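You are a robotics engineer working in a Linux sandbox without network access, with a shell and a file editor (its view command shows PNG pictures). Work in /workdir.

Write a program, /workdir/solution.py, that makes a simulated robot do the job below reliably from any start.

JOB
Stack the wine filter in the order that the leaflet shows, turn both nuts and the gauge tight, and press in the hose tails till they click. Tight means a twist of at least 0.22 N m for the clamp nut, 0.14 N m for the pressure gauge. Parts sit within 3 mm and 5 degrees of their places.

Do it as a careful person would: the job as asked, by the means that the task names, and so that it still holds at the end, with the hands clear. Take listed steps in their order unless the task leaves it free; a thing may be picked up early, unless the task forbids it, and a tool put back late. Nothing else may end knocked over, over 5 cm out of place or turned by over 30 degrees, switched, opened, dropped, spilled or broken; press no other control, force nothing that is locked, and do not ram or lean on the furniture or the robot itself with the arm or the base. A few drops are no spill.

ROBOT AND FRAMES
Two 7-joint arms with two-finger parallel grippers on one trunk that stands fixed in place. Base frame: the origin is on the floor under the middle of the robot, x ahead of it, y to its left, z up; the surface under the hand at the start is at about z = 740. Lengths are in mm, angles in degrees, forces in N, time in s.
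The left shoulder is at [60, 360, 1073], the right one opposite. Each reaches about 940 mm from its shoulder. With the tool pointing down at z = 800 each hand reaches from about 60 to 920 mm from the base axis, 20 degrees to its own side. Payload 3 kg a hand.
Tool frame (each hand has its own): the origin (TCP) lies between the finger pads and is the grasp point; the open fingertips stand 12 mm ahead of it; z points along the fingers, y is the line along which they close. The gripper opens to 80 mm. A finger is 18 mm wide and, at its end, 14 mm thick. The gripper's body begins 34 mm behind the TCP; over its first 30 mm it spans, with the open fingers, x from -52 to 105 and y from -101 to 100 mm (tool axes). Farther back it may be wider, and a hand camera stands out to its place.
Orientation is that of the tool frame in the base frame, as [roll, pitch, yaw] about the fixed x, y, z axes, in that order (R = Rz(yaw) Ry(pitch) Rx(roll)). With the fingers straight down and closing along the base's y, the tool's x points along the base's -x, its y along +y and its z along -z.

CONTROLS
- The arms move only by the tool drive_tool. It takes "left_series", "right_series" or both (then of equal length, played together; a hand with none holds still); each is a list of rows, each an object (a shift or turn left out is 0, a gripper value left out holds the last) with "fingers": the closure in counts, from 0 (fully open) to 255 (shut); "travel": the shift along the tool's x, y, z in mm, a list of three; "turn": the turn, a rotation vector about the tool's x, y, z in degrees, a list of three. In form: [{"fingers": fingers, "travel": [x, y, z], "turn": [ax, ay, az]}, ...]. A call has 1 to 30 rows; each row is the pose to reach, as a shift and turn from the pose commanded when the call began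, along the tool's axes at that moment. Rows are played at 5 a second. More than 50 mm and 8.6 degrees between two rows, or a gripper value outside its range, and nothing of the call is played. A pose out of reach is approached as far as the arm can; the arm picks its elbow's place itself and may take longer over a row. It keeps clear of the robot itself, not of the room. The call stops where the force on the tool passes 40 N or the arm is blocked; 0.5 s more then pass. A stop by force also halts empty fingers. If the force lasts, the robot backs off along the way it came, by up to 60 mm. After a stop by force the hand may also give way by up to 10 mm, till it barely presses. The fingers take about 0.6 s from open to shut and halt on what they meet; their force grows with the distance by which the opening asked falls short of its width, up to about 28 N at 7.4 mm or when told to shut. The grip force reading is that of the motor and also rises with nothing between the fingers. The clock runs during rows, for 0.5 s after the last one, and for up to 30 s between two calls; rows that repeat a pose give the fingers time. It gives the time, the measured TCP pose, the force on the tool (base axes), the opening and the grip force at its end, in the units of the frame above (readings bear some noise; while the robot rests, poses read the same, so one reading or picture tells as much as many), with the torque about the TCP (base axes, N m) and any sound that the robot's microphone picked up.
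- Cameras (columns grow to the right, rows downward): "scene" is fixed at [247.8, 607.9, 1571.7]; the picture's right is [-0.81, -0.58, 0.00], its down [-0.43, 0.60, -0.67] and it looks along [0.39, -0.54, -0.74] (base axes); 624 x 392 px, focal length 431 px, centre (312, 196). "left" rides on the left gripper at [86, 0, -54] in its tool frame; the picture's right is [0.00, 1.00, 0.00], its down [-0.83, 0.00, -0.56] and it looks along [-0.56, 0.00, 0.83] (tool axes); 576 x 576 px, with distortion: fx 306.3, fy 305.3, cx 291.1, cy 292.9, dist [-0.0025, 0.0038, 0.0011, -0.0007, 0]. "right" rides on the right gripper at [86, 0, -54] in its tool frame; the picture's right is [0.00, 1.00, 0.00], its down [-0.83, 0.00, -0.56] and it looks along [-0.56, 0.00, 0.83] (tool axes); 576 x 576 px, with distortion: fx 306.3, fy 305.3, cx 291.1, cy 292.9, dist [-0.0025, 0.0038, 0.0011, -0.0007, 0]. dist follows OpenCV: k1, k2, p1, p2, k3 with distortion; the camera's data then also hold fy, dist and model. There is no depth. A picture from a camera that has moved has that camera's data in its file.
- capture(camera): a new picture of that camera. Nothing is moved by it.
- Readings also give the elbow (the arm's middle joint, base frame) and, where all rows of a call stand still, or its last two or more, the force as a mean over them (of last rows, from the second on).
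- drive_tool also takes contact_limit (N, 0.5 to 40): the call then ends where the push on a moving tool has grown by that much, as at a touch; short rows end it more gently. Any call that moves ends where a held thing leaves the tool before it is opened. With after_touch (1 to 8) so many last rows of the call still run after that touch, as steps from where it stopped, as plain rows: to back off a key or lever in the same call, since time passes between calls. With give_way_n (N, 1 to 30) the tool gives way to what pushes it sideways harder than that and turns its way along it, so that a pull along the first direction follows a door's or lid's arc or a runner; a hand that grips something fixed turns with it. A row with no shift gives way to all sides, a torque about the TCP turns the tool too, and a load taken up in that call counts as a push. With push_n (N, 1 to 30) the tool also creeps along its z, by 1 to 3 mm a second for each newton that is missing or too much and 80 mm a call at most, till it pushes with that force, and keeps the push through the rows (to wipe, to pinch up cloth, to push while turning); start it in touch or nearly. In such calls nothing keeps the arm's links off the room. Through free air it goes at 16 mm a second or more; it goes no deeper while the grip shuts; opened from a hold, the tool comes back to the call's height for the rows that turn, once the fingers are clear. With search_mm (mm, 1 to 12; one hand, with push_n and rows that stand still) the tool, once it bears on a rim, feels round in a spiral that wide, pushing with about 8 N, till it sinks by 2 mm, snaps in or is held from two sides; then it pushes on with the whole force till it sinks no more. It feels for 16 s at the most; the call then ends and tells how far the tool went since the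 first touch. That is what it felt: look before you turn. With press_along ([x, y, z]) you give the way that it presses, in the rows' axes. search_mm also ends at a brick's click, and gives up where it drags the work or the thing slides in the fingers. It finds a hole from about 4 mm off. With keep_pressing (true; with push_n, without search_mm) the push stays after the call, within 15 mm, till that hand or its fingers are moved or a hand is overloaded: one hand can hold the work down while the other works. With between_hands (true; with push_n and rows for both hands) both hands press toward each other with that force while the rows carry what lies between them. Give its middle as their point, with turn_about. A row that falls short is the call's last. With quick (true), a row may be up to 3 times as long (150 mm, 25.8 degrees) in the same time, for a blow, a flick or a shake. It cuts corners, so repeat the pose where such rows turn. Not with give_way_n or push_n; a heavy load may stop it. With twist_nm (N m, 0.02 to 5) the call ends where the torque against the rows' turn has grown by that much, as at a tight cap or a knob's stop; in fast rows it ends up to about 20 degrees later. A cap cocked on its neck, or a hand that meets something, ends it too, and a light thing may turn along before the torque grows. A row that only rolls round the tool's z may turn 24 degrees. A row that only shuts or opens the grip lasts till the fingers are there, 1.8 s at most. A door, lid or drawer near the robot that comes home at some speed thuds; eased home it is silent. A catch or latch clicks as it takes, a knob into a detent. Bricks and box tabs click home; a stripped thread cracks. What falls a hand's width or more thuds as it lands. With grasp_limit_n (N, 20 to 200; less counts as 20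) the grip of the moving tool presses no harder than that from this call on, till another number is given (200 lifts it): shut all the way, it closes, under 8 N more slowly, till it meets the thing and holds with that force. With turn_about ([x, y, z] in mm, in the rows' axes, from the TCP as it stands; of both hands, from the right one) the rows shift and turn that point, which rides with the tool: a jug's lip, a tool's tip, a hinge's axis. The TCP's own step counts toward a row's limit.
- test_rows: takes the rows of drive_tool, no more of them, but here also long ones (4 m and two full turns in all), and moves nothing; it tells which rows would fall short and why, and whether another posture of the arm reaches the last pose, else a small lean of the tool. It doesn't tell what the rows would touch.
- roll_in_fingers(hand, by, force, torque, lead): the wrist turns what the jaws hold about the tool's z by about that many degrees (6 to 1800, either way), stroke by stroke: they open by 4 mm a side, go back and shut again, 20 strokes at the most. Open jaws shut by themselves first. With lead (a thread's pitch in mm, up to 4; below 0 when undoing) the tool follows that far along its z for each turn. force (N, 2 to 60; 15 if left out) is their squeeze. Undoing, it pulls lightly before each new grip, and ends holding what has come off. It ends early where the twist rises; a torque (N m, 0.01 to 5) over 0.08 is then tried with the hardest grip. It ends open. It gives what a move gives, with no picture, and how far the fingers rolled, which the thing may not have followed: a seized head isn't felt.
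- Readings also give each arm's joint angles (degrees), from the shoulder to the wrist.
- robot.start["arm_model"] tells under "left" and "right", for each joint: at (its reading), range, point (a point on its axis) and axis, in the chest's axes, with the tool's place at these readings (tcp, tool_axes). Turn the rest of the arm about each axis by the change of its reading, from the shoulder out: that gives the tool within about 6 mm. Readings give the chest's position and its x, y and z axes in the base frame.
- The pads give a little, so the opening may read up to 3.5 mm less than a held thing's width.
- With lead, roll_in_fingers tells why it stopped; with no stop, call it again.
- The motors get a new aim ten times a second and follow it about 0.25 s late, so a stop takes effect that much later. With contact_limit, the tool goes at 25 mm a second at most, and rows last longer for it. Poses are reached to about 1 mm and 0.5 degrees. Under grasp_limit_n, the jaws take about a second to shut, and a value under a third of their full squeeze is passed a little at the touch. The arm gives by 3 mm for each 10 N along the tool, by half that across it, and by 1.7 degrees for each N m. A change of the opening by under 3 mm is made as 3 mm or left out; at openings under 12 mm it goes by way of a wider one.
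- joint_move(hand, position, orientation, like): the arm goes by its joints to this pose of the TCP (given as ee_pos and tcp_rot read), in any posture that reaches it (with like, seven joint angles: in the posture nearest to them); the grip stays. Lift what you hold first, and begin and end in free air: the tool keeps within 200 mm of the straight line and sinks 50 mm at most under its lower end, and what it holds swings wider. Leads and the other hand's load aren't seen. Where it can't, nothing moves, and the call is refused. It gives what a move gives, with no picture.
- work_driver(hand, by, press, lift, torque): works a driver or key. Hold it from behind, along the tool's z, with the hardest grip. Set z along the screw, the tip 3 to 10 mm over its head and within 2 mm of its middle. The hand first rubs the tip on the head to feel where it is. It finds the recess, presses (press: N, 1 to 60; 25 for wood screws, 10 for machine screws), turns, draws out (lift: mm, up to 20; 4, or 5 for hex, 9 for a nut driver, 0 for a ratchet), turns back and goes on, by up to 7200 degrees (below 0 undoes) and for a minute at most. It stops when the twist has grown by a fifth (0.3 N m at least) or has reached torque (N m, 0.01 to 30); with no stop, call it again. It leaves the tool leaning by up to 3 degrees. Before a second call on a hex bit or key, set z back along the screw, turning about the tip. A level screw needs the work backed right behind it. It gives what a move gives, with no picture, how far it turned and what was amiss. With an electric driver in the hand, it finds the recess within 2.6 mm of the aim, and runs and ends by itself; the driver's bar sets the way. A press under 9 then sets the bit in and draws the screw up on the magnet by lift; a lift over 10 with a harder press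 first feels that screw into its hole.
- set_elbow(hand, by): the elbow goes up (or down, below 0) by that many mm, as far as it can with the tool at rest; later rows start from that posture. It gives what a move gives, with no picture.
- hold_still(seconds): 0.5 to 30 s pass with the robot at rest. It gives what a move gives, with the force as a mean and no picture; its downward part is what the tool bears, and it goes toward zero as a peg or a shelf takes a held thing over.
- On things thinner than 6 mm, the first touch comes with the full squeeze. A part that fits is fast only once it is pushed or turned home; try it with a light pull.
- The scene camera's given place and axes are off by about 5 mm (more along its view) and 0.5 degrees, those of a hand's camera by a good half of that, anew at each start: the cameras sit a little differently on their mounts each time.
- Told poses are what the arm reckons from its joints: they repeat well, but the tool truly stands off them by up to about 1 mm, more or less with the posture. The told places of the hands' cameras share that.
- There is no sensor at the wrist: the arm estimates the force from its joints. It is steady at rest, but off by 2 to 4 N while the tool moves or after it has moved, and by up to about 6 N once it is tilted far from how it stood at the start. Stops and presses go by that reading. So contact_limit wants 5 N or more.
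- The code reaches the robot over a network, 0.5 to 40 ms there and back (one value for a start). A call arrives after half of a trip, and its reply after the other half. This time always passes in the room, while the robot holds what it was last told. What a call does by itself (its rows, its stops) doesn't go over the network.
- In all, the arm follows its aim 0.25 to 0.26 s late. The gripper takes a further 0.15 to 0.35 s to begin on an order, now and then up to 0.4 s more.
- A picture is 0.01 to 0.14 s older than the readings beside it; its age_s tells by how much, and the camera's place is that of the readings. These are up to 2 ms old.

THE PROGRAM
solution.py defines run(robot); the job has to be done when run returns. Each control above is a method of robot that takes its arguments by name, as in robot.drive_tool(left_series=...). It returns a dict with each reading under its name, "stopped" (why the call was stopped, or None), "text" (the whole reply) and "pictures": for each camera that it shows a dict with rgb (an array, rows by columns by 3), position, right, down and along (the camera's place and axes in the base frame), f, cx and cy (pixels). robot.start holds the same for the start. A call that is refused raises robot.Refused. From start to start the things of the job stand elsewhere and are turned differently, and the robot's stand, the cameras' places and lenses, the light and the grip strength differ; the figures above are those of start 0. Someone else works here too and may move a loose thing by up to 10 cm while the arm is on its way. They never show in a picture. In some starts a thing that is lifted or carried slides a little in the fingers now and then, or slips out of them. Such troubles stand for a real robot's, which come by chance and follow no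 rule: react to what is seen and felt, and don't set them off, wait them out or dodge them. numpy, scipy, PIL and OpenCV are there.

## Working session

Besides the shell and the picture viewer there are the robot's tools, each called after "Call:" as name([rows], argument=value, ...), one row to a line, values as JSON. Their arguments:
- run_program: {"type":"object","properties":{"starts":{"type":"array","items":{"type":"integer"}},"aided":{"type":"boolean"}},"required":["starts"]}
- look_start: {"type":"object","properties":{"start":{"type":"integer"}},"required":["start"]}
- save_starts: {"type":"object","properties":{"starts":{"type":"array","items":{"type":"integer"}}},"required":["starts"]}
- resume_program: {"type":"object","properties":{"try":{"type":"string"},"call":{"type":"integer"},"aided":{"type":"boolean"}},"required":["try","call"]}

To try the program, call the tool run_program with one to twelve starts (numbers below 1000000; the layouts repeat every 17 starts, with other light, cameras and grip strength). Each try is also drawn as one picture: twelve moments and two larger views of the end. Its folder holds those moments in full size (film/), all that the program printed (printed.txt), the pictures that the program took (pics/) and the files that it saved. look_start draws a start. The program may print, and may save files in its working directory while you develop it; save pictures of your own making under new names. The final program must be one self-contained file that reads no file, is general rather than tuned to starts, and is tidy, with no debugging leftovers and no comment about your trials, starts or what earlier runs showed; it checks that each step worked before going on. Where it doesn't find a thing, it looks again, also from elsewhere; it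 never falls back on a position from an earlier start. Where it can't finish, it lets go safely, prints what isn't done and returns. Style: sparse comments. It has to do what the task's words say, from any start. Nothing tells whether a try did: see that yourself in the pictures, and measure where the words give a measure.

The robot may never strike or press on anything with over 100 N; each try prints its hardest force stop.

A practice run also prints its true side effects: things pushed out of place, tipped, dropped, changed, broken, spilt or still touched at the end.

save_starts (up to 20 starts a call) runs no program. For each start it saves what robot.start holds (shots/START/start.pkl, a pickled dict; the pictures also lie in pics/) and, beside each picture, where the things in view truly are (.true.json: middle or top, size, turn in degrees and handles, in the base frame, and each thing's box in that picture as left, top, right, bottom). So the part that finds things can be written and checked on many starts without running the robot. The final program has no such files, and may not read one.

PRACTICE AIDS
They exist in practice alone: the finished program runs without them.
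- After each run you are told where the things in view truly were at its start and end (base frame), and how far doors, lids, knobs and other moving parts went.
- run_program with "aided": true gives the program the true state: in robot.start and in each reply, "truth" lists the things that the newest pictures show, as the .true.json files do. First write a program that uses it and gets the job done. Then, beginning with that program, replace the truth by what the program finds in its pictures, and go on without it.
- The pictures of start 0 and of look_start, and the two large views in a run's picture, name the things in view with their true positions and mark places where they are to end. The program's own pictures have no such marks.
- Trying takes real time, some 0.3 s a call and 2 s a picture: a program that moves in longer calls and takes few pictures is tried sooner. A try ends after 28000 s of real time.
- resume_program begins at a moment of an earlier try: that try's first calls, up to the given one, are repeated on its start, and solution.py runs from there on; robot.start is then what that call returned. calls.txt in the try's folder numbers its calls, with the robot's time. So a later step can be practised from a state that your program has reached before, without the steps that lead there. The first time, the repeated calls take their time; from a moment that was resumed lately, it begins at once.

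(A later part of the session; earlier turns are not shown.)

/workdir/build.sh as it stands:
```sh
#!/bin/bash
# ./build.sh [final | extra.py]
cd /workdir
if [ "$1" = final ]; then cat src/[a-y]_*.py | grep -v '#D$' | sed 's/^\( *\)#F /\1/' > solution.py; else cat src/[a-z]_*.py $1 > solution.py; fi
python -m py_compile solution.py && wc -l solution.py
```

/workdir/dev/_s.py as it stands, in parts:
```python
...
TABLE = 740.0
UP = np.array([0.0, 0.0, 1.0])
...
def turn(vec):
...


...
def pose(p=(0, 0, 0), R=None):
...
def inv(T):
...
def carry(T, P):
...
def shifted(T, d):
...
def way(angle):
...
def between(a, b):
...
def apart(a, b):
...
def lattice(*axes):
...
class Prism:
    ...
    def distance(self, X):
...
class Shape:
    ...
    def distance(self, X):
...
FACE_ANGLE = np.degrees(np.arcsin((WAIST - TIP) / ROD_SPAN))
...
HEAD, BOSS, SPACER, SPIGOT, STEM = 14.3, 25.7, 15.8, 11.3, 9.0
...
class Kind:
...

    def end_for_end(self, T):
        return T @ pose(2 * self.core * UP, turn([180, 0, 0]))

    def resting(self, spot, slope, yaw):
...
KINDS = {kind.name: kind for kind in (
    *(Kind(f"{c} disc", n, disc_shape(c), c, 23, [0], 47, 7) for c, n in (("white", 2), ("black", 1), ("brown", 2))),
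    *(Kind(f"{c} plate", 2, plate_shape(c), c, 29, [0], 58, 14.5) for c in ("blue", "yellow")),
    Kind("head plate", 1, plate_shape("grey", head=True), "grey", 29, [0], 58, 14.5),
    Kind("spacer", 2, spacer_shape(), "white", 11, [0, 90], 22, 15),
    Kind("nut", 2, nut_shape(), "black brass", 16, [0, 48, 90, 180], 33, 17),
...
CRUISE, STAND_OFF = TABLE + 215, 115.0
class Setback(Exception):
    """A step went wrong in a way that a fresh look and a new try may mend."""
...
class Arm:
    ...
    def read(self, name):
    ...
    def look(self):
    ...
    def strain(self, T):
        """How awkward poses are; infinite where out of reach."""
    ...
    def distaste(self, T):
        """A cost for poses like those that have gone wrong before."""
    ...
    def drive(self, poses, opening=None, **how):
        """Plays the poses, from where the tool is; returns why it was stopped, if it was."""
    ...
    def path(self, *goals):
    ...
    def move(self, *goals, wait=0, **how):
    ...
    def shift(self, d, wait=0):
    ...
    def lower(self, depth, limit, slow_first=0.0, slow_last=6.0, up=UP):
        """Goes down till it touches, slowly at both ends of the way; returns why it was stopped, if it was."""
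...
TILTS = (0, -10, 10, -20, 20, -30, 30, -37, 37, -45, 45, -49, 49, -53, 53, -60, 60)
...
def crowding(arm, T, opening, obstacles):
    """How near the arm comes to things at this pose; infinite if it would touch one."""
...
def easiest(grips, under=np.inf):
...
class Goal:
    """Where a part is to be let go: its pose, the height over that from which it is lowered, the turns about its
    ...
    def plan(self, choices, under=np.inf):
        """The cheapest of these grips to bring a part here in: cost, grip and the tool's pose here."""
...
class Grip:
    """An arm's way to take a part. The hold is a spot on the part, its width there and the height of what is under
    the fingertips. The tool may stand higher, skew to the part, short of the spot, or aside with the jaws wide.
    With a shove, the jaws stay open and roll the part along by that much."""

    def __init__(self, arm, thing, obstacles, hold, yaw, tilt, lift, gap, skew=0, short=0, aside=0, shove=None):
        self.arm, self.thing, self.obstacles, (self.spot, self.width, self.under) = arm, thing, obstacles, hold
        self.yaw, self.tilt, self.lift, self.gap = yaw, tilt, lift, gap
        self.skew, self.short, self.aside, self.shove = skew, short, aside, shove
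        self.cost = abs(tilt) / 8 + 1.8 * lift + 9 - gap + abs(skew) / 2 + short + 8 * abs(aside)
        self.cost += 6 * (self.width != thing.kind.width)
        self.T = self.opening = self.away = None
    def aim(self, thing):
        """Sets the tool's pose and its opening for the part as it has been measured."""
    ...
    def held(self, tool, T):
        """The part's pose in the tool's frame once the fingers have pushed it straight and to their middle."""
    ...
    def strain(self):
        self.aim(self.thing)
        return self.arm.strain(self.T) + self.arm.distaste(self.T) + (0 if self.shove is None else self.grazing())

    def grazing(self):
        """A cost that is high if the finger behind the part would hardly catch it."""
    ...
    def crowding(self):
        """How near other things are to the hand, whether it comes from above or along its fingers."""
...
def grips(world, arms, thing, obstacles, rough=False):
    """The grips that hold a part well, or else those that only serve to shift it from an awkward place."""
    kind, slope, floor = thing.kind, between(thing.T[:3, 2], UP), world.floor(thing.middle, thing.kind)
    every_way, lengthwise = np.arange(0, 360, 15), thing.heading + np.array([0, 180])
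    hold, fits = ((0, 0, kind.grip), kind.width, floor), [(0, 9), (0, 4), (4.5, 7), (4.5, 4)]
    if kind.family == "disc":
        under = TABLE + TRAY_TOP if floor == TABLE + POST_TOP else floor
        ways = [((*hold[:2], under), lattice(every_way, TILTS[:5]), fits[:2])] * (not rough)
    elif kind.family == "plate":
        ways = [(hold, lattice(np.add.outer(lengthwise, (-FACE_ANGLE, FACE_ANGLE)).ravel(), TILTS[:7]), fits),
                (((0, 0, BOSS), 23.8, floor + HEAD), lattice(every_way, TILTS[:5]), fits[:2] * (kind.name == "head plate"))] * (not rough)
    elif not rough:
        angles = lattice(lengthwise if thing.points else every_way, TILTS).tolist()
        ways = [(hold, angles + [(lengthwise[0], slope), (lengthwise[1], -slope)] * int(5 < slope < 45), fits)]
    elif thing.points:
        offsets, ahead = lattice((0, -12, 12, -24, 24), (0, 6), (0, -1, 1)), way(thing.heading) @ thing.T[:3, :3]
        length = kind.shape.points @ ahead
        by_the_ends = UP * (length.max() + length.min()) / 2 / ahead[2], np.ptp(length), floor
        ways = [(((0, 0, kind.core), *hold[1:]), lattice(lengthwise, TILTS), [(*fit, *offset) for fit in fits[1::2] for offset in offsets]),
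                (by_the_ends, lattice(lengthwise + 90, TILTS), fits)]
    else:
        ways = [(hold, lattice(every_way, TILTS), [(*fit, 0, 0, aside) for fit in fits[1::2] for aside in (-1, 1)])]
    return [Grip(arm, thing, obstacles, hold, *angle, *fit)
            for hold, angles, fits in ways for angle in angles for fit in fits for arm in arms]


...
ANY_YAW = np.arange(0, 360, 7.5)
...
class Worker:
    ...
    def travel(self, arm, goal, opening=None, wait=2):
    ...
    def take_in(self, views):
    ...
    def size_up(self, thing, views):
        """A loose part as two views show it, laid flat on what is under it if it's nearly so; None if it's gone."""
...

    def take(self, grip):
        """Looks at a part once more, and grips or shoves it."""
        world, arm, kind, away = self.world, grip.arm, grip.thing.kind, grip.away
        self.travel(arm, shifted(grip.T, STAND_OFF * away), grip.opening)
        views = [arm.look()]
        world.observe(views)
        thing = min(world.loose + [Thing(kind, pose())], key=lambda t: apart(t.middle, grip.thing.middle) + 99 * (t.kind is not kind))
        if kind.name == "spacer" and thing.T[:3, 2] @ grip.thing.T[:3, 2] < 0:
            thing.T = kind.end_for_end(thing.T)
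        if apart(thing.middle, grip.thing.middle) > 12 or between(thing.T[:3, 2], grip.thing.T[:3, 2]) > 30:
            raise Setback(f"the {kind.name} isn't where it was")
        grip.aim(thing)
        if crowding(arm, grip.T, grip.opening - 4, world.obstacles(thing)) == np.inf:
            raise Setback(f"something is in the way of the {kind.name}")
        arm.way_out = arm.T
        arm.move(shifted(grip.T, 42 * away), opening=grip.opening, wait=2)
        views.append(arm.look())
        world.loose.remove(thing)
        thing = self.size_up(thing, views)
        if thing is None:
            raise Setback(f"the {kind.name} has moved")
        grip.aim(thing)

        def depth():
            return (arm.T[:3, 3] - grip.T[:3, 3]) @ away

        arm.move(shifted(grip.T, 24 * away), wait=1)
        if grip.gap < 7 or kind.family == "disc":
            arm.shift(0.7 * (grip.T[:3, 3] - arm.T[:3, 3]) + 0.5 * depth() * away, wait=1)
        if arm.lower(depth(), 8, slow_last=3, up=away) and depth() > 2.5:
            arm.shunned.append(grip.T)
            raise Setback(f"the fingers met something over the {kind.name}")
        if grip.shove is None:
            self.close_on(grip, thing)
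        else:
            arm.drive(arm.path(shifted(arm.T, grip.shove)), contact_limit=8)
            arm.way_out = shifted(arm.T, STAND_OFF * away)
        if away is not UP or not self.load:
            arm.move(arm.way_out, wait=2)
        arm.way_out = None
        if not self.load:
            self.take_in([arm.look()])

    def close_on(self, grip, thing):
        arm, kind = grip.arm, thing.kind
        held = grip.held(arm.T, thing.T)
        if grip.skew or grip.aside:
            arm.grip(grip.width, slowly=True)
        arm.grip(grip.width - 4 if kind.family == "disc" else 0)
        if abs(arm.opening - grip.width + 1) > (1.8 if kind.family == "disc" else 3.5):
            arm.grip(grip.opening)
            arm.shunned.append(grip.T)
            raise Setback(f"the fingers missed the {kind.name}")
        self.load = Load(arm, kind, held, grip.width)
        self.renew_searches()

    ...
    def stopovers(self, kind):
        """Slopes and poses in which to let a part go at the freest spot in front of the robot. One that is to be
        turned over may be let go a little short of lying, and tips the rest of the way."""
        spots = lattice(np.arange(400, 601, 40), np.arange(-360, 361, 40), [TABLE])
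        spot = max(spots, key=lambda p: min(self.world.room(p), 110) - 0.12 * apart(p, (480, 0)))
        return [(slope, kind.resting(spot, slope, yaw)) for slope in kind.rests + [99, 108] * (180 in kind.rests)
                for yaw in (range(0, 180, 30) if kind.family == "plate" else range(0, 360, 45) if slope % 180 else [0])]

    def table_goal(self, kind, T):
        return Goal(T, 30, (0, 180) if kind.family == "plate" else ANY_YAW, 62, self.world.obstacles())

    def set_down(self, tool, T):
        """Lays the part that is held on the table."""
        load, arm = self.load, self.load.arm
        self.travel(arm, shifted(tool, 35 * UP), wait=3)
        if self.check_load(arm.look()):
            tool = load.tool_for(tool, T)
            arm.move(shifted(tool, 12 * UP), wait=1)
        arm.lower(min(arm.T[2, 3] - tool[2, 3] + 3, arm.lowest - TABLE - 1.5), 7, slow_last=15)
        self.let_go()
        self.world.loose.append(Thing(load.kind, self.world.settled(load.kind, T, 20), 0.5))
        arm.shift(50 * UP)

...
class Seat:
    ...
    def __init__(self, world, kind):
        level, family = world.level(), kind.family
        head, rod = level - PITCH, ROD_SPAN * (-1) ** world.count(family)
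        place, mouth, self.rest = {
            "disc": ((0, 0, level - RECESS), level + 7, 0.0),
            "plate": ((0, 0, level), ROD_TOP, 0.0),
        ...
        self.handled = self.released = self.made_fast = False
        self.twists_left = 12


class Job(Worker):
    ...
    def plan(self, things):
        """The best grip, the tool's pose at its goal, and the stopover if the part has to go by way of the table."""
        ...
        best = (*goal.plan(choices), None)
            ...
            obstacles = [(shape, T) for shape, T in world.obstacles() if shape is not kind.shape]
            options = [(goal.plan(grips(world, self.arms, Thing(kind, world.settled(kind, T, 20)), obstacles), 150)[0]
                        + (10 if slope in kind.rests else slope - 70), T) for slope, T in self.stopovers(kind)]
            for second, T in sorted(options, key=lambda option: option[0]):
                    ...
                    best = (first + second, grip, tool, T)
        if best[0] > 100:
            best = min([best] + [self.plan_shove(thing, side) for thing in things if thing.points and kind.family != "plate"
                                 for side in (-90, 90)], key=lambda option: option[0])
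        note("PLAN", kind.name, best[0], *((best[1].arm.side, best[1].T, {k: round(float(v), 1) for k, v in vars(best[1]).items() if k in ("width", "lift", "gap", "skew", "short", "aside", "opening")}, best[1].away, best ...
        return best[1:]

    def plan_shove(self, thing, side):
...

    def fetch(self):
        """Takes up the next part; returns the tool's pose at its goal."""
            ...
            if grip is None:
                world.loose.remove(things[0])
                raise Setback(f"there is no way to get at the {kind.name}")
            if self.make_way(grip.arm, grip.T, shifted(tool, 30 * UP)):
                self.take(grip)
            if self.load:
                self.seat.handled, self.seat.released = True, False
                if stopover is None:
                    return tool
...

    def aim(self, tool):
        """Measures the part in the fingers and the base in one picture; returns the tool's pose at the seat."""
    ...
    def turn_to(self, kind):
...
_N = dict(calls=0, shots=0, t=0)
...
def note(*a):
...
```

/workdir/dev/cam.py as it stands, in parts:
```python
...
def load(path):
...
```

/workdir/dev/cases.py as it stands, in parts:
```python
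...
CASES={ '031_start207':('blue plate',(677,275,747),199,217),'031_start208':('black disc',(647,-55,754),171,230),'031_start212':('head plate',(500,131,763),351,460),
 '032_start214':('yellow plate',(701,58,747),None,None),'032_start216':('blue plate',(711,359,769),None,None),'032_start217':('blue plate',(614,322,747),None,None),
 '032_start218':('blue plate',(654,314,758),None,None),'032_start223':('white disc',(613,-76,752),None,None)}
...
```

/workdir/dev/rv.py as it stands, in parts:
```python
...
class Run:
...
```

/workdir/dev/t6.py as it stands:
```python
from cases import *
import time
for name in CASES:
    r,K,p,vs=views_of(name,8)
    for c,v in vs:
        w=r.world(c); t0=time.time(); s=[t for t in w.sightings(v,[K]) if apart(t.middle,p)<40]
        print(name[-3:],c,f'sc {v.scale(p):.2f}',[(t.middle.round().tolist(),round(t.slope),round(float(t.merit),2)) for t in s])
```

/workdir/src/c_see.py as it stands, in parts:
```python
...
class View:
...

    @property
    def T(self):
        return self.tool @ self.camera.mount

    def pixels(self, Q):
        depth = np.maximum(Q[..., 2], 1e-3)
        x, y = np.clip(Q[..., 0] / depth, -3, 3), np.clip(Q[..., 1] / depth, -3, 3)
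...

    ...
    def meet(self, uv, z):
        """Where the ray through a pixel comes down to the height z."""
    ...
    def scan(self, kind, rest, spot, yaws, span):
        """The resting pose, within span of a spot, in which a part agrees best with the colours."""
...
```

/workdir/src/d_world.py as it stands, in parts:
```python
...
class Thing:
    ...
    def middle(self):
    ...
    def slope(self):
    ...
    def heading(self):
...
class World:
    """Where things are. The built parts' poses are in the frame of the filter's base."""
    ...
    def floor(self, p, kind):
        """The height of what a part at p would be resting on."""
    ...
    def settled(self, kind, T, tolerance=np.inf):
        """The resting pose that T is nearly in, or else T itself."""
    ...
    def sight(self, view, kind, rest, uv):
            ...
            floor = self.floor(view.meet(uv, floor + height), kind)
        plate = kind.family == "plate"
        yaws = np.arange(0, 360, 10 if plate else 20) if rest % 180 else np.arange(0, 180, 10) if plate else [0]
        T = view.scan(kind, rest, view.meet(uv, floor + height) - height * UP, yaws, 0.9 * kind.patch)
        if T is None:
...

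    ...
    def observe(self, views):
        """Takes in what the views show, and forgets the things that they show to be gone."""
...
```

```bash
cd /workdir; python - <<'E'
from dev.ed import sub
B,C,D,E_,F=[f'/workdir/src/{n}.py' for n in ('b_kit','c_see','d_world','e_arm','f_job')]
sub(D,'''    @property
    def points(self):''','''    @property
    def propped(self):
        return self.kind.flat and 12 < self.slope < 168

    @property
    def points(self):''')
sub(E_,'''    With a shove, the jaws stay open and roll the part along by that much."""''',
'''    With a shove, the open jaws roll the part along by that much, or the shut ones drag it."""''')
sub(E_,'''        return self.arm.strain(self.T) + self.arm.distaste(self.T) + (0 if self.shove is None else self.grazing())''',
'''        rolls = self.shove is not None and self.width
        return self.arm.strain(self.T) + self.arm.distaste(self.T) + (self.grazing() if rolls else 0)''')
sub(E_,'''    kind, slope, floor = thing.kind, between(thing.T[:3, 2], UP), world.floor(thing.middle, thing.kind)''',
'''    kind, slope, floor = thing.kind, thing.slope, world.floor(thing.middle, thing.kind)''')
sub(E_,'''    elif kind.family == "plate":
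        ways = [(hold, lattice(np.add.outer(lengthwise, (-FACE_ANGLE, FACE_ANGLE)).ravel(), TILTS[:7]), fits),
                (((0, 0, BOSS), 23.8, floor + HEAD), lattice(every_way, TILTS[:5]), fits[:2] * (kind.name == "head plate"))] * (not rough)
''','''    elif kind.family == "plate" and slope > 135:
        ways = [(((x, 0, kind.core), 33, floor), lattice(lengthwise, TILTS[9:]), fits[:2]) for x in (-62, 62)] * rough
    elif kind.family == "plate":
        ways = [(hold, lattice(np.add.outer(lengthwise, (-FACE_ANGLE, FACE_ANGLE)).ravel(), TILTS[:7]), fits),
                (((0, 0, BOSS), 23.8, floor + HEAD), lattice(every_way, TILTS[:5]), fits[:2] * (kind.name == "head plate"))] * (not rough)
''')
s=open(E_).read().rstrip('\n')+'''


def drags(arms, thing, obstacles, shove):
    """The ways to draw a flat part along with the shut fingertips on its top."""
    points = carry(thing.T, thing.kind.shape.points)
    hold = (0, 0, thing.kind.core), 0, points[apart(points.T, thing.middle) < 12, 2].max()
    return [Grip(arm, thing, obstacles, hold, *angle, 0, 0, shove=shove)
            for angle in lattice(np.arange(0, 360, 15), TILTS[:5]) for arm in arms]


'''
open(E_,'w').write(s)

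s=open(F).read()
a=s.index("    def take(self, grip):"); b=s.index("    def close_on(")
s=s[:a]+'''    def take(self, grip):
        """Looks at a part once more, and grips, rolls or drags it."""
        world, arm, kind, away = self.world, grip.arm, grip.thing.kind, grip.away
        self.travel(arm, shifted(grip.T, STAND_OFF * away), grip.opening)
        view = arm.look()
        world.observe([view])
        thing = min(world.loose + [Thing(kind, pose())], key=lambda t: apart(t.middle, grip.thing.middle) + 99 * (t.kind is not kind))
        if kind.name == "spacer" and thing.T[:3, 2] @ grip.thing.T[:3, 2] < 0:
            thing.T = kind.end_for_end(thing.T)
        if (apart(thing.middle, grip.thing.middle) > 12 or between(thing.T[:3, 2], grip.thing.T[:3, 2]) > 30
                or thing.propped > grip.thing.propped):
            raise Setback(f"the {kind.name} doesn't lie as expected")
        grip.aim(thing)
        if crowding(arm, grip.T, grip.opening - 4, world.obstacles(thing)) == np.inf:
            raise Setback(f"something is in the way of the {kind.name}")
        world.loose.remove(thing)
        arm.way_out = arm.T
        arm.move(shifted(grip.T, 42 * away), opening=grip.opening, wait=2)
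        if grip.shove is None:
            self.close_on(grip, self.straddle(grip, thing, view))
        else:
            if grip.width:
                self.straddle(grip, thing, view)
                arm.drive(arm.path(shifted(arm.T, grip.shove)), contact_limit=8)
            elif arm.lower(arm.lowest - TABLE - 2, 7, slow_last=99, up=away):
                arm.drive([shifted(arm.T, u * grip.shove) for u in np.linspace(0, 1, 16)], push_n=7)
            arm.way_out = shifted(arm.T, STAND_OFF * away)
        if away is not UP or not self.load:
            arm.move(arm.way_out, wait=2)
        arm.way_out = None
        if not self.load:
            self.take_in([arm.look()])

    def straddle(self, grip, thing, view):
        """Measures a part from close by and lowers the open fingers round it; returns it as measured."""
        arm, kind, away = grip.arm, thing.kind, grip.away
        thing = self.size_up(thing, [view, arm.look()])
        if thing is None:
            raise Setback(f"the {kind.name} has moved")
        grip.aim(thing)

        def depth():
            return (arm.T[:3, 3] - grip.T[:3, 3]) @ away

        arm.move(shifted(grip.T, 24 * away), wait=1)
        if grip.gap < 7 or kind.family == "disc":
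            arm.shift(0.7 * (grip.T[:3, 3] - arm.T[:3, 3]) + 0.5 * depth() * away, wait=1)
        if arm.lower(depth(), 8, slow_last=3, up=away) and depth() > 2.5:
            arm.shunned.append(grip.T)
            raise Setback(f"the fingers met something over the {kind.name}")
        return thing

'''+s[b:]
open(F,'w').write(s)
sub(F,'''        return [(slope, kind.resting(spot, slope, yaw)) for slope in kind.rests + [99, 108] * (180 in kind.rests)
                for yaw in (range(0, 180, 30) if kind.family == "plate" else range(0, 360, 45) if slope % 180 else [0])]
''','''        slopes = kind.rests + ([69] if kind.family == "plate" else [99, 108] * (180 in kind.rests))
        return [(slope, kind.resting(spot, slope, yaw)) for slope in slopes for yaw in kind.yaws(slope, 45, 30)]
''')
sub(F,'''        """Slopes and poses in which to let a part go at the freest spot in front of the robot. One that is to be
        turned over may be let go a little short of lying, and tips the rest of the way."""''',
'''        """Slopes and poses in which to let a part go at the freest spot in front of the robot. One that is to be
        turned over may be let go past its balance, and tips the rest of the way."""''')
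sub(B,'''    def end_for_end(self, T):''','''    def yaws(self, slope, step, plate_step):
        """The distinct ways that it can point at this slope."""
        if self.family == "plate":
            return np.arange(0, 360 if slope else 180, plate_step)
        return np.arange(0, 360, step) if slope % 180 else [0]

    def end_for_end(self, T):''')
sub(D,'''        plate = kind.family == "plate"
        yaws = np.arange(0, 360, 10 if plate else 20) if rest % 180 else np.arange(0, 180, 10) if plate else [0]
        T = view.scan(kind, rest, view.meet(uv, floor + height) - height * UP, yaws, 0.9 * kind.patch)''',
'''        T = view.scan(kind, rest, view.meet(uv, floor + height) - height * UP, kind.yaws(rest, 20, 10), 0.9 * kind.patch)''')
sub(F,'''self.world.settled(load.kind, T, 20)''','''self.world.settled(load.kind, T)''')
sub(F,'''Thing(kind, world.settled(kind, T, 20))''','''Thing(kind, world.settled(kind, T))''')
sub(F,'''(10 if slope in kind.rests else slope - 70)''','''(10 if slope in kind.rests else 20 + abs(slope - 90))''')
sub(F,'''        if best[0] > 100:
            best = min([best] + [self.plan_shove(thing, side) for thing in things if thing.points and kind.family != "plate"
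                                 for side in (-90, 90)], key=lambda option: option[0])
''','''        if kind.flat and best[1] and (best[1].thing.propped or self.seat.tries_at(best[1].thing) % 3 == 2):
            best = (best[0] + 300, *best[1:])
        if best[0] > 100:
            options = [self.plan_drag(thing) for thing in things if kind.flat and apart(thing.middle, world.base[:3, 3]) > 40]
            options += [self.plan_shove(thing, side) for thing in things if thing.points and not kind.flat for side in (-90, 90)]
            best = min([best] + options, key=lambda option: option[0])
''')
sub(F,'''    def fetch(self):''','''    def plan_drag(self, thing):
        """Draws a flat part away from its neighbours; one that stands on edge is tipped onto its back."""
        world, obstacles = self.world, self.world.obstacles(thing)
        points = carry(world.settled(thing.kind, thing.T), thing.kind.shape.points) + 3 * UP
        near = [(shape, inv(T)) for shape, T in obstacles if apart(carry(T, shape.middle), thing.middle) < shape.radius + 180]

        def hindrance(shove):
            gaps = [shape.distance(carry(T, points + u * shove)) for shape, T in near for u in (0.2, 0.5, 1)]
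            return sum(8 * np.exp(-gap.min() / 10) + 150 * (gap < 0).mean() for gap in gaps) + apart(thing.middle + shove, (480, 0)) / 20

        ways = [heading(-thing.T[:3, 2])] if 70 < thing.slope < 110 else range(0, 360, 15)
        options = sorted(((hindrance(length * way(angle)), length * way(angle)) for angle in ways for length in (40, 70)),
                         key=lambda option: option[0])
        options = [(*easiest(drags(self.arms, thing, obstacles, shove)), cost - options[0][0]) for cost, shove in options[:6]]
        cost, grip, _ = min(options, key=lambda option: option[0] + option[2])
        return 100 + cost, grip, grip and shifted(grip.T, grip.shove), None

    def fetch(self):''')
sub(F,'''                world.loose.remove(things[0])
                raise Setback(f"there is no way''','''                world.loose = [thing for thing in world.loose if thing not in things]
                raise Setback(f"there is no way''')
sub(F,'''                self.take(grip)
            if self.load:
                self.seat.handled, self.seat.released = True, False
''','''                self.seat.tried.append(grip.thing.middle)
                self.take(grip)
            if self.load:
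                self.seat.handled, self.seat.released, self.seat.tried = True, False, []
''')
sub(F,'''        self.twists_left = 12
''','''        self.twists_left, self.tried = 12, []

    def tries_at(self, thing):
        return sum(apart(spot, thing.middle) < 15 for spot in self.tried)
''')
E
cd dev; cat > t9.py <<'E'
from cases import *
import time,_s
_s._log=sys.stdout
class R: start={}
for name,c in (('031_start207',214),('031_start208',179),('031_start212',359),('032_start214',548),('032_start216',394),('032_start217',292),('032_start217',372),('032_start218',282),('032_start223',225)):
    r=Run(name); K=KINDS[CASES[name][0]]; w=r.world(c); j=Job(R); j.world=w; j.turn_to(K); p=np.array(CASES[name][1],float)
    w.loose=[t for t in w.loose if t.kind is not K]; w.observe([r.view(c)])
    th=[t for t in w.loose if t.kind is K and apart(t.middle,p)<30]; print(name,[(t.middle.round(),round(t.slope)) for t in th])
    t0=time.time(); j.plan(th); print('   %.1fs'%(time.time()-t0))
E
python t9.py | cut -c1-330
```

```text
031_start207 [(array([677., 275., 747.]), 179)]
[0|0] PLAN blue plate 115.39 left [676.78 275.21 768.15]y-60.0l[0. 0.] {'width': 0.0, 'lift': 0.0, 'gap': 0.0, 'skew': 0.0, 'short': 0.0, 'aside': 0.0, 'opening': 0.0} [0. 0. 1.] [-67.61  18.12   0.  ] [609.16 293.33 768.15]y-60.0l[0. 0.] stopover None
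   3.2s
031_start208 [(array([648., -56., 751.]), 31)]
[0|0] PLAN black disc 118.78 left [647.99 -56.25 774.76]y-75.0l[9.66 2.59] {'width': 0.0, 'lift': 0.0, 'gap': 0.0, 'skew': 0.0, 'short': 0.0, 'aside': 0.0, 'opening': 0.0} [0. 0. 1.] [-35.   -60.62   0.  ] [ 612.99 -116.87  774.76]y-75.0l[9.66 2.59] stopover None
   16.9s
031_start212 []Traceback (most recent call last):
  File "/workdir/dev/t9.py", line 9, in <module>
    t0=time.time(); j.plan(th); print('   %.1fs'%(time.time()-t0))
                    ~~~~~~^^^^
  File "/workdir/dev/_s.py", line 1636, in plan
    note("PLAN", kind.name, best[0], *((best[1].arm.side, best[1].T, {k: round(float(v), 1) for k, v in vars(best[1]).items() if k in ("width", "lift", "gap", "skew", "short", "aside", "opening")}, best[1].away, best[1].shove, best[2]) if best[1] else (things[0].T,)), "stopover", best[3])  #D
                                                                                                                                                                                                                                                             ~~~~~~^^^
IndexError: list index out of range
```

```bash
cd /workdir/dev; python t6.py | grep ^212 | cut -c1-200; sed -i "s/('031_start212',359)/('031_start212',353)/; s/t0=time.time(); j.plan(th)/t0=time.time(); th and j.plan(th)/" t9.py; cat >> t9.py <<'E'
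r=Run('031_start207'); K=KINDS['blue plate']; w=r.world(214); j=Job(R); j.world=w; j.turn_to(K)
for p in ((609,293),(500,300),(450,0),(450,-300),(650,400)):
  for yaw in (0,60,120):
    w.loose=[t for t in w.loose if t.kind is not K]; t=Thing(K,K.end_for_end(K.resting(np.r_[p,TABLE],0,yaw))); w.loose.append(t)
    print(p,yaw,round(min(shape.distance(carry(inv(T),[t.middle]))[0] for shape,T in w.obstacles(t))),end=' '); j.plan([t])
E
python t9.py | sed "s/{.*}//" | cut -c1-230
```

```text
212 353 sc 1.01 [([500.0, 131.0, 763.0], 19, 0.68)]
212 359 sc 1.59 [([496.0, 127.0, 742.0], 178, 0.46)]
212 376 sc 0.82 [([502.0, 138.0, 753.0], 0, 0.53)]
212 379 sc 0.83 [([501.0, 130.0, 759.0], 8, 0.7)]
212 389 sc 0.95 [([500.0, 131.0, 763.0], 19, 0.61)]
212 395 sc 1.02 [([500.0, 131.0, 762.0], 19, 0.65)]
212 413 sc 0.64 []
212 435 sc 0.70 [([483.0, 135.0, 769.0], 90, 0.4), ([504.0, 135.0, 753.0], 0, 0.52), ([483.0, 135.0, 769.0], 90, 0.4), ([502.0, 137.0, 753.0], 0, 0.47), ([483.0, 135.0, 769.0], 90, 0.4)]
031_start207 [(array([677., 275., 747.]), 179)]
[0|0] PLAN blue plate 115.39 left [676.78 275.21 768.15]y-60.0l[0. 0.]  [0. 0. 1.] [-67.61  18.12   0.  ] [609.16 293.33 768.15]y-60.0l[0. 0.] stopover None
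   2.9s
031_start208 [(array([648., -56., 751.]), 31)]
[0|0] PLAN black disc 118.78 left [647.99 -56.25 774.76]y-75.0l[9.66 2.59]  [0. 0. 1.] [-35.   -60.62   0.  ] [ 612.99 -116.87  774.76]y-75.0l[9.66 2.59] stopover None
   16.4s
031_start212 [(array([500., 131., 763.]), 19)]
[0|0] PLAN head plate 115.83 right [501.71 130.72 792.07]y30.0l[0. 0.]  [0. 0. 1.] [-67.61 -18.12   0.  ] [434.09 112.6  792.07]y30.0l[0. 0.] stopover None
   3.9s
032_start214 [(array([701.,  58., 747.]), 0)]
[0|0] PLAN yellow plate 116.02 left [700.63  58.14 763.5 ]y-135.0l[0. 0.]  [0. 0. 1.] [ 34.64 -20.     0.  ] [735.27  38.14 763.5 ]y-135.0l[0. 0.] stopover None
   8.2s
032_start216 [(array([711., 359., 768.]), 90)]
[0|0] PLAN blue plate 115.11 left [711.28 358.79 810.46]y-45.0l[0. 0.]  [0. 0. 1.] [-33.5   21.86   0.  ] [677.78 380.65 810.46]y-45.0l[0. 0.] stopover None
   1.8s
032_start217 [(array([608., 308., 757.]), 21)]
[0|0] PLAN blue plate 116.42 left [608.   308.21 777.63]y-45.0l[0. 0.]  [0. 0. 1.] [18.12 67.61  0.  ] [626.12 375.82 777.63]y-45.0l[0. 0.] stopover None
   2.4s
032_start217 [(array([614., 323., 747.]), 0)]
[0|0] PLAN blue plate 116.20 left [614.36 323.   763.5 ]y-45.0l[0. 0.]  [0. 0. 1.] [-18.12  67.61   0.  ] [596.24 390.61 763.5 ]y-45.0l[0. 0.] stopover None
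   6.1s
032_start218 [(array([655., 314., 758.]), 22)]
[0|0] PLAN blue plate 116.11 left [654.86 314.36 778.3 ]y-90.0l[0. 0.]  [0. 0. 1.] [18.12 67.61  0.  ] [672.98 381.97 778.3 ]y-90.0l[0. 0.] stopover None
   6.8s
032_start223 [(array([613., -76., 752.]), 27)]
[0|0] PLAN white disc 117.37 left [612.98 -76.1  773.36]y-105.0l[0. 0.]  [0. 0. 1.] [60.62 35.    0.  ] [673.6  -41.1  773.36]y-105.0l[0. 0.] stopover None
   18.9s
(609, 293) 0 98 [0|0] PLAN blue plate 116.01 left [609. 293. 768.]y-45.0l[0. 0.]  [0. 0. 1.] [-60.62 -35.     0.  ] [548.38 258.   768.  ]y-45.0l[0. 0.] stopover None
(609, 293) 60 98 [0|0] PLAN blue plate 116.01 left [609. 293. 768.]y-45.0l[0. 0.]  [0. 0. 1.] [-70.   0.   0.] [539. 293. 768.]y-45.0l[0. 0.] stopover None
(609, 293) 120 98 [0|0] PLAN blue plate 116.01 left [609. 293. 768.]y-45.0l[0. 0.]  [0. 0. 1.] [-70.   0.   0.] [539. 293. 768.]y-45.0l[0. 0.] stopover None
(500, 300) 0 108 [0|0] PLAN blue plate 116.49 right [500.   300.   769.38]y90.0l[10. -0.]  [0. 0. 1.] [-35.   -60.62   0.  ] [465.   239.38 769.38]y90.0l[10. -0.] stopover None
(500, 300) 60 108 [0|0] PLAN blue plate 116.49 right [500.   300.   769.38]y90.0l[10. -0.]  [0. 0. 1.] [-35.   -60.62   0.  ] [465.   239.38 769.38]y90.0l[10. -0.] stopover None
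(500, 300) 120 108 [0|0] PLAN blue plate 116.49 right [500.   300.   769.38]y90.0l[10. -0.]  [0. 0. 1.] [-60.62 -35.     0.  ] [439.38 265.   769.38]y90.0l[10. -0.] stopover None
(450, 0) 0 45 [0|0] PLAN blue plate 116.33 right [450.  -0. 768.]y90.0l[0. 0.]  [0. 0. 1.] [-60.62  35.     0.  ] [389.38  35.   768.  ]y90.0l[0. 0.] stopover None
(450, 0) 60 45 [0|0] PLAN blue plate 116.33 right [450.  -0. 768.]y90.0l[0. 0.]  [0. 0. 1.] [-20.    34.64   0.  ] [430.    34.64 768.  ]y90.0l[0. 0.] stopover None
(450, 0) 120 45 [0|0] PLAN blue plate 116.33 right [450.   0. 768.]y90.0l[0. 0.]  [0. 0. 1.] [-67.61 -18.12   0.  ] [382.39 -18.12 768.  ]y90.0l[0. 0.] stopover None
(450, -300) 0 1 [0|0] PLAN blue plate inf [ 450.  -300.   754.8]y-180.0l[0. 0.] stopover None
(450, -300) 60 1 [0|0] PLAN blue plate inf [ 450.  -300.   754.8]y-120.0l[ 0. -0.] stopover None
(450, -300) 120 1 [0|0] PLAN blue plate inf [ 450.  -300.   754.8]y-60.0l[ 0. -0.] stopover None
(650, 400) 0 179 [0|0] PLAN blue plate 115.55 left [650. 400. 768.]y-45.0l[0. 0.]  [0. 0. 1.] [-35.   -60.62   0.  ] [615.   339.38 768.  ]y-45.0l[0. 0.] stopover None
(650, 400) 60 179 [0|0] PLAN blue plate 115.55 left [650. 400. 768.]y-45.0l[0. 0.]  [0. 0. 1.] [-35.   -60.62   0.  ] [615.   339.38 768.  ]y-45.0l[0. 0.] stopover None
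(650, 400) 120 179 [0|0] PLAN blue plate 115.55 left [650. 400. 768.]y-45.0l[0. 0.]  [0. 0. 1.] [-35.   -60.62   0.  ] [615.   339.38 768.  ]y-45.0l[0. 0.] stopover None
```

```bash
cd /workdir/dev; cat > t10.py <<'E'
from cases import *
import time,_s
_s._log=sys.stdout
class R: start={}
r=Run('031_start207'); K=KINDS['blue plate']; w=r.world(214); j=Job(R); j.world=w; j.turn_to(K)
w.loose=[t for t in w.loose if t.kind is not K]; t=Thing(K,K.end_for_end(K.resting(np.r_[500,350,TABLE],0,60))); w.loose.append(t)
gs=grips(w,j.arms,t,w.obstacles(t),rough=True); print(len(gs))
for g in gs:
    if g.gap==9 and g.strain<np.inf:
        res=[]
        for slope,T in j.stopovers(K):
            if slope==69:
                goal=j.table_goal(K,T); held=g.held(g.T,t.T); P=goal.poses@inv(held); sl=between(P[:,:3,2],-UP); k=sl.argmin()
                res.append((round(sl[k]),round(float(g.arm.strain(P[k])),0),round(float(crowding(g.arm,P[k],41,goal.obstacles)))if crowding(g.arm,P[k],41,goal.obstacles)<np.inf else 'x'))
        if res[0][0]<90: print(g.arm.side,g.spot[0],round(g.yaw),g.tilt,round(float(g.strain),1),round(float(g.crowding),1),res[:12:2])
E
python t10.py | cut -c1-230
```

```text
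128
left -62 60 -45.0 7.0 inf [(66, 0.0, 0), (66, 0.0, 0), (66, 0.0, 0), (66, 1.0, 1), (66, 1.0, 0), (66, 1.0, 0)]
right -62 60 -45.0 2.3 inf [(66, 0.0, 0), (66, 1.0, 0), (66, 1.0, 0), (66, 1.0, 1), (66, 2.0, 0), (66, 0.0, 0)]
left -62 60 45.0 0.7 0.6 [(66, 3.0, 'x'), (66, 7.0, 'x'), (66, 3.0, 'x'), (66, 1.0, 'x'), (66, 1.0, 'x'), (66, 2.0, 'x')]
left -62 60 -49.0 5.6 inf [(62, 0.0, 0), (62, 0.0, 0), (62, 0.0, 0), (62, 1.0, 0), (62, 1.0, 0), (62, 1.0, 0)]
right -62 60 -49.0 1.3 inf [(62, 0.0, 0), (62, 1.0, 0), (62, 1.0, 0), (62, 1.0, 0), (62, 1.0, 0), (62, 0.0, 0)]
left -62 60 49.0 0.7 2.5 [(62, 3.0, 'x'), (62, 7.0, 'x'), (62, 3.0, 'x'), (62, 1.0, 'x'), (62, 1.0, 'x'), (62, 2.0, 'x')]
left -62 60 -53.0 4.7 inf [(58, 0.0, 0), (58, 0.0, 0), (58, 0.0, 0), (58, 1.0, 0), (58, 1.0, 0), (58, 1.0, 0)]
left -62 60 53.0 0.7 inf [(58, 4.0, 'x'), (58, inf, 'x'), (58, 3.0, 'x'), (58, 1.0, 'x'), (58, 1.0, 'x'), (58, 2.0, 'x')]
left -62 60 -60.0 3.7 inf [(51, 0.0, 0), (51, 0.0, 0), (51, 0.0, 0), (51, 1.0, 0), (51, 1.0, 0), (51, 1.0, 0)]
right -62 60 -60.0 3.9 inf [(51, 0.0, 0), (51, 1.0, 0), (51, 1.0, 0), (51, 1.0, 0), (51, 0.0, 0), (51, 0.0, 0)]
left -62 60 60.0 0.7 inf [(51, 5.0, 'x'), (51, inf, 'x'), (51, 3.0, 'x'), (51, 1.0, 'x'), (51, 1.0, 'x'), (51, 2.0, 'x')]
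left -62 240 -45.0 1.4 inf [(66, 0.0, 'x'), (66, 0.0, 'x'), (66, 0.0, 'x'), (66, 1.0, 'x'), (66, 1.0, 'x'), (66, 1.0, 'x')]
left -62 240 45.0 0.3 0.7 [(66, 7.0, 0), (66, inf, 0), (66, 3.0, 0), (66, 1.0, 1), (66, 1.0, 0), (66, 2.0, 0)]
right -62 240 45.0 4.9 0.7 [(66, inf, 0), (66, 2.0, 0), (66, 1.0, 0), (66, 1.0, 1), (66, 5.0, 0), (66, inf, 0)]
left -62 240 -49.0 1.4 inf [(62, 0.0, 'x'), (62, 0.0, 'x'), (62, 0.0, 'x'), (62, 1.0, 'x'), (62, 1.0, 'x'), (62, 1.0, 'x')]
left -62 240 49.0 0.3 2.7 [(62, inf, 0), (62, inf, 0), (62, 3.0, 0), (62, 1.0, 0), (62, 1.0, 0), (62, 2.0, 0)]
left -62 240 -53.0 1.4 inf [(58, 0.0, 'x'), (58, 0.0, 'x'), (58, 0.0, 'x'), (58, 1.0, 'x'), (58, 1.0, 'x'), (58, 1.0, 'x')]
left -62 240 53.0 0.4 inf [(58, inf, 0), (58, inf, 0), (58, 3.0, 0), (58, 1.0, 0), (58, 1.0, 0), (58, 2.0, 0)]
left -62 240 -60.0 1.4 inf [(51, 0.0, 9), (51, 0.0, 11), (51, 0.0, 9), (51, 1.0, 'x'), (51, 1.0, 9), (51, 1.0, 9)]
left -62 240 60.0 0.4 inf [(51, inf, 0), (51, inf, 0), (51, 3.0, 0), (51, 1.0, 0), (51, 1.0, 0), (51, 2.0, 0)]
right -62 240 60.0 2.8 inf [(51, inf, 0), (51, 2.0, 0), (51, 1.0, 0), (51, 1.0, 0), (51, 3.0, 0), (51, inf, 0)]
left 62 60 45.0 0.7 0.6 [(66, 7.0, 0), (66, inf, 0), (66, 3.0, 0), (66, 1.0, 1), (66, 1.0, 0), (66, 2.0, 0)]
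left 62 60 49.0 0.7 2.5 [(62, inf, 0), (62, inf, 0), (62, 3.0, 0), (62, 1.0, 0), (62, 1.0, 0), (62, 2.0, 0)]
left 62 60 -53.0 6.3 inf [(58, 0.0, 'x'), (58, 0.0, 'x'), (58, 0.0, 'x'), (58, 1.0, 'x'), (58, 1.0, 'x'), (58, 1.0, 'x')]
left 62 60 53.0 0.7 inf [(58, inf, 0), (58, inf, 0), (58, 3.0, 0), (58, 1.0, 0), (58, 1.0, 0), (58, 2.0, 0)]
left 62 60 -60.0 4.5 inf [(51, 0.0, 9), (51, 0.0, 11), (51, 0.0, 9), (51, 1.0, 'x'), (51, 1.0, 9), (51, 1.0, 9)]
left 62 60 60.0 0.7 inf [(51, inf, 0), (51, inf, 0), (51, 3.0, 0), (51, 1.0, 0), (51, 1.0, 0), (51, 2.0, 0)]
left 62 240 -45.0 1.3 inf [(66, 0.0, 0), (66, 0.0, 0), (66, 0.0, 0), (66, 1.0, 1), (66, 1.0, 0), (66, 1.0, 0)]
left 62 240 45.0 0.3 0.6 [(66, 3.0, 'x'), (66, 7.0, 'x'), (66, 3.0, 'x'), (66, 1.0, 'x'), (66, 1.0, 'x'), (66, 2.0, 'x')]
left 62 240 -49.0 1.3 inf [(62, 0.0, 0), (62, 0.0, 0), (62, 0.0, 0), (62, 1.0, 0), (62, 1.0, 0), (62, 1.0, 0)]
left 62 240 49.0 0.3 2.5 [(62, 3.0, 'x'), (62, 7.0, 'x'), (62, 3.0, 'x'), (62, 1.0, 'x'), (62, 1.0, 'x'), (62, 2.0, 'x')]
left 62 240 -53.0 1.3 inf [(58, 0.0, 0), (58, 0.0, 0), (58, 0.0, 0), (58, 1.0, 0), (58, 1.0, 0), (58, 1.0, 0)]
left 62 240 53.0 0.3 inf [(58, 4.0, 'x'), (58, inf, 'x'), (58, 3.0, 'x'), (58, 1.0, 'x'), (58, 1.0, 'x'), (58, 2.0, 'x')]
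left 62 240 -60.0 1.3 inf [(51, 0.0, 0), (51, 0.0, 0), (51, 0.0, 0), (51, 1.0, 0), (51, 1.0, 0), (51, 1.0, 0)]
left 62 240 60.0 0.4 inf [(51, 5.0, 'x'), (51, inf, 'x'), (51, 3.0, 'x'), (51, 1.0, 'x'), (51, 1.0, 'x'), (51, 2.0, 'x')]
```

```bash
cd /workdir; python - <<'E'
from dev.ed import sub
B,C,D,E_,F=[f'/workdir/src/{n}.py' for n in ('b_kit','c_see','d_world','e_arm','f_job')]
sub(F,'''([69] if kind.family == "plate"''','''([66] if kind.family == "plate"''')
sub(F,'''        return Goal(T, 30, (0, 180) if kind.family == "plate" else ANY_YAW, 62, self.world.obstacles())''',
'''        yaws, slant = ((0, 180), 70) if kind.family == "plate" else (ANY_YAW, 62)
        return Goal(T, 30, yaws, slant, self.world.obstacles())''')
E
cat > dev/x_flip.py <<'E'


_insert, _trace, _fetch, _sight, _set_down = Job.insert, trace, Job.fetch, World.sight, Job.set_down
_P = dict(kind=None)
def _rng(self):
    if not hasattr(self, "rng"): self.rng = np.random.default_rng(int(abs(self.world.base[:2, 3]).sum() * 1000))
    return self.rng
def _fetching(self):
    if not hasattr(self.seat, "mode"):
        u = _rng(self).random()
        self.seat.mode = {"plate": "flip" if u < 0.35 else "drop" if u < 0.85 else "", "disc": "drop" if u < 0.2 else ""}.get(self.kind.family, "")
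        if self.seat.mode == "flip":
            _P["kind"] = self.kind; note("PRETEND face down", self.kind.name)
            for t in self.world.loose:
                if t.kind is self.kind: t.T = t.kind.end_for_end(t.T)
    return _fetch(self)
def _sighting(self, view, kind, rest, uv):
    t = _sight(self, view, kind, rest, uv)
    if t and kind is _P["kind"] and t.slope < 10: t.T = kind.end_for_end(t.T)
    return t
def _setting(self, tool, T):
    if _P["kind"]:
        _P["kind"] = None
        for t in self.world.loose:
            if t.kind is self.kind and t.slope > 170: t.T = t.kind.end_for_end(t.T)
    return _set_down(self, tool, T)
def _dropping(self, tool):
    rng, arm, w = _rng(self), self.load.arm, self.world
    if self.seat.mode == "drop":
        self.seat.mode = ""
        spots = [t.middle + rng.uniform(30, 55) * way(rng.uniform(0, 360)) for t in w.loose if t.kind.family == "plate"]
        spots += [carry(w.base, (-95 - rng.uniform(0, 25), rng.uniform(-80, 80), 0)), carry(w.base, (rng.uniform(-80, 30), rng.choice([-1, 1]) * rng.uniform(105, 125), 0))]
        spots = [p for p in spots if arm.strain(pose(np.r_[p[:2], CRUISE], arm.T[:3, :3])) < 8 and p[0] < 760]
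        if spots:
            p = spots[rng.integers(len(spots))].copy(); p[2] = CRUISE
            arm.move(shifted(arm.T, (p[2] - arm.T[2, 3]) * UP))
            arm.move(pose(p, turn(np.r_[rng.normal(0, 3, 2), 0]) @ arm.T[:3, :3]))
            arm.grip(self.load.width + 5); arm.grip(0)
            note("DROPPED", self.kind.name, arm.T)
            raise Setback(f"test drop of the {self.kind.name}")
    return _insert(self, tool)
Job.insert, Job.fetch, World.sight, Job.set_down = _dropping, _fetching, _sighting, _setting
def trace(*a):
    _trace(*a)
    if _N['calls'] in (640,): raise RuntimeError("too many calls")
LEAFLET_ORDER = LEAFLET_ORDER[:10]
E
cd dev; python t9.py | sed "s/{.*}//" | cut -c1-230 | tail -15; cd ..; ./build.sh dev/x_flip.py; python -c "import solution"
```

```text
(609, 293) 0 98 [0|0] PLAN blue plate 95.91 right [547.   293.   756.05]y-180.0l[  0. -45.]  [0. 0. 1.] None [400.     6.88 866.47]y90.0l[69.  0.] stopover [400.    33.24 810.34]r[-51.3  51.3  79. ]
(609, 293) 60 98 [0|0] PLAN blue plate 96.00 left [640.   346.69 756.05]y60.0l[-38.97  22.5 ]  [0. 0. 1.] None [400.    73.12 866.47]y-90.0l[-69.  -0.] stopover [400.    46.76 810.34]r[ 51.3  51.3 -79. ]
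(609, 293) 120 98 [0|0] PLAN blue plate 96.08 left [578.   346.69 756.05]y120.0l[-38.97 -22.5 ]  [0. 0. 1.] None [400.    73.12 866.47]y-90.0l[-69.  -0.] stopover [400.    46.76 810.34]r[ 51.3  51.3 -79. ]
(500, 300) 0 108 [0|0] PLAN blue plate 95.39 right [438.   300.   756.05]y-180.0l[  0. -45.]  [0. 0. 1.] None [400.     6.88 866.47]y90.0l[69.  0.] stopover [400.    33.24 810.34]r[-51.3  51.3  79. ]
(500, 300) 60 108 [0|0] PLAN blue plate 95.91 left [531.   353.69 756.05]y60.0l[-38.97  22.5 ]  [0. 0. 1.] None [400.    73.12 866.47]y-90.0l[-69.  -0.] stopover [400.    46.76 810.34]r[ 51.3  51.3 -79. ]
(500, 300) 120 108 [0|0] PLAN blue plate 95.91 left [469.   353.69 756.05]y120.0l[-38.97 -22.5 ]  [0. 0. 1.] None [400.    73.12 866.47]y-90.0l[-69.  -0.] stopover [400.    46.76 810.34]r[ 51.3  51.3 -79. ]
(450, 0) 0 45 [0|0] PLAN blue plate 94.42 right [388.    -0.   756.05]y-180.0l[  0. -45.]  [0. 0. 1.] None [416.56 131.32 866.47]y120.0l[59.76 34.5 ] stopover [403.38 154.15 810.34]r[-67.76  39.12 104.34]
(450, 0) 60 45 [0|0] PLAN blue plate 94.25 left [419.   -53.69 756.05]y-120.0l[ 38.97 -22.5 ]  [0. 0. 1.] None [400.   193.12 866.47]y-90.0l[-69.  -0.] stopover [400.   166.76 810.34]r[ 51.3  51.3 -79. ]
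(450, 0) 120 45 [0|0] PLAN blue plate 93.57 right [419.    53.69 756.05]y120.0l[-38.97 -22.5 ]  [0. 0. 1.] None [416.56 171.32 866.47]y120.0l[59.76 34.5 ] stopover [403.38 194.15 810.34]r[-67.76  39.12 104.34]
(450, -300) 0 1 [0|0] PLAN blue plate 95.37 left [ 388.   -300.    756.05]y-180.0l[  0. -45.]  [0. 0. 1.] None [400.    73.12 866.47]y-90.0l[-69.  -0.] stopover [400.    46.76 810.34]r[ 51.3  51.3 -79. ]
(450, -300) 60 1 [0|0] PLAN blue plate 95.81 right [ 419.   -353.69  756.05]y-120.0l[ 38.97 -22.5 ]  [0. 0. 1.] None [400.     6.88 866.47]y90.0l[69.  0.] stopover [400.    33.24 810.34]r[-51.3  51.3  79. ]
(450, -300) 120 1 [0|0] PLAN blue plate 95.55 right [ 419.   -246.31  756.05]y120.0l[-38.97 -22.5 ]  [0. 0. 1.] None [400.     6.88 866.47]y90.0l[69.  0.] stopover [400.    33.24 810.34]r[-51.3  51.3  79. ]
(650, 400) 0 179 [0|0] PLAN blue plate 96.39 left [588.   400.   756.05]y-180.0l[  0. -45.]  [0. 0. 1.] None [400.    73.12 866.47]y-90.0l[-69.  -0.] stopover [400.    46.76 810.34]r[ 51.3  51.3 -79. ]
(650, 400) 60 179 [0|0] PLAN blue plate 95.44 left [619.   346.31 756.05]y-120.0l[ 38.97 -22.5 ]  [0. 0. 1.] None [400.    73.12 866.47]y-90.0l[-69.  -0.] stopover [400.    46.76 810.34]r[ 51.3  51.3 -79. ]
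(650, 400) 120 179 [0|0] PLAN blue plate 95.32 left [681.   346.31 756.05]y-60.0l[38.97 22.5 ]  [0. 0. 1.] None [400.    73.12 866.47]y-90.0l[-69.  -0.] stopover [400.    46.76 810.34]r[ 51.3  51.3 -79. ]
2091 solution.py
```

```bash
cd /workdir; sed -i 's/        return 100 + cost, grip, grip and shifted(grip.T, grip.shove), None/        return 140 + cost, grip, grip and shifted(grip.T, grip.shove), None/' src/f_job.py; ./build.sh dev/x_flip.py; python -c "import solution"
```

```text
2091 solution.py
```

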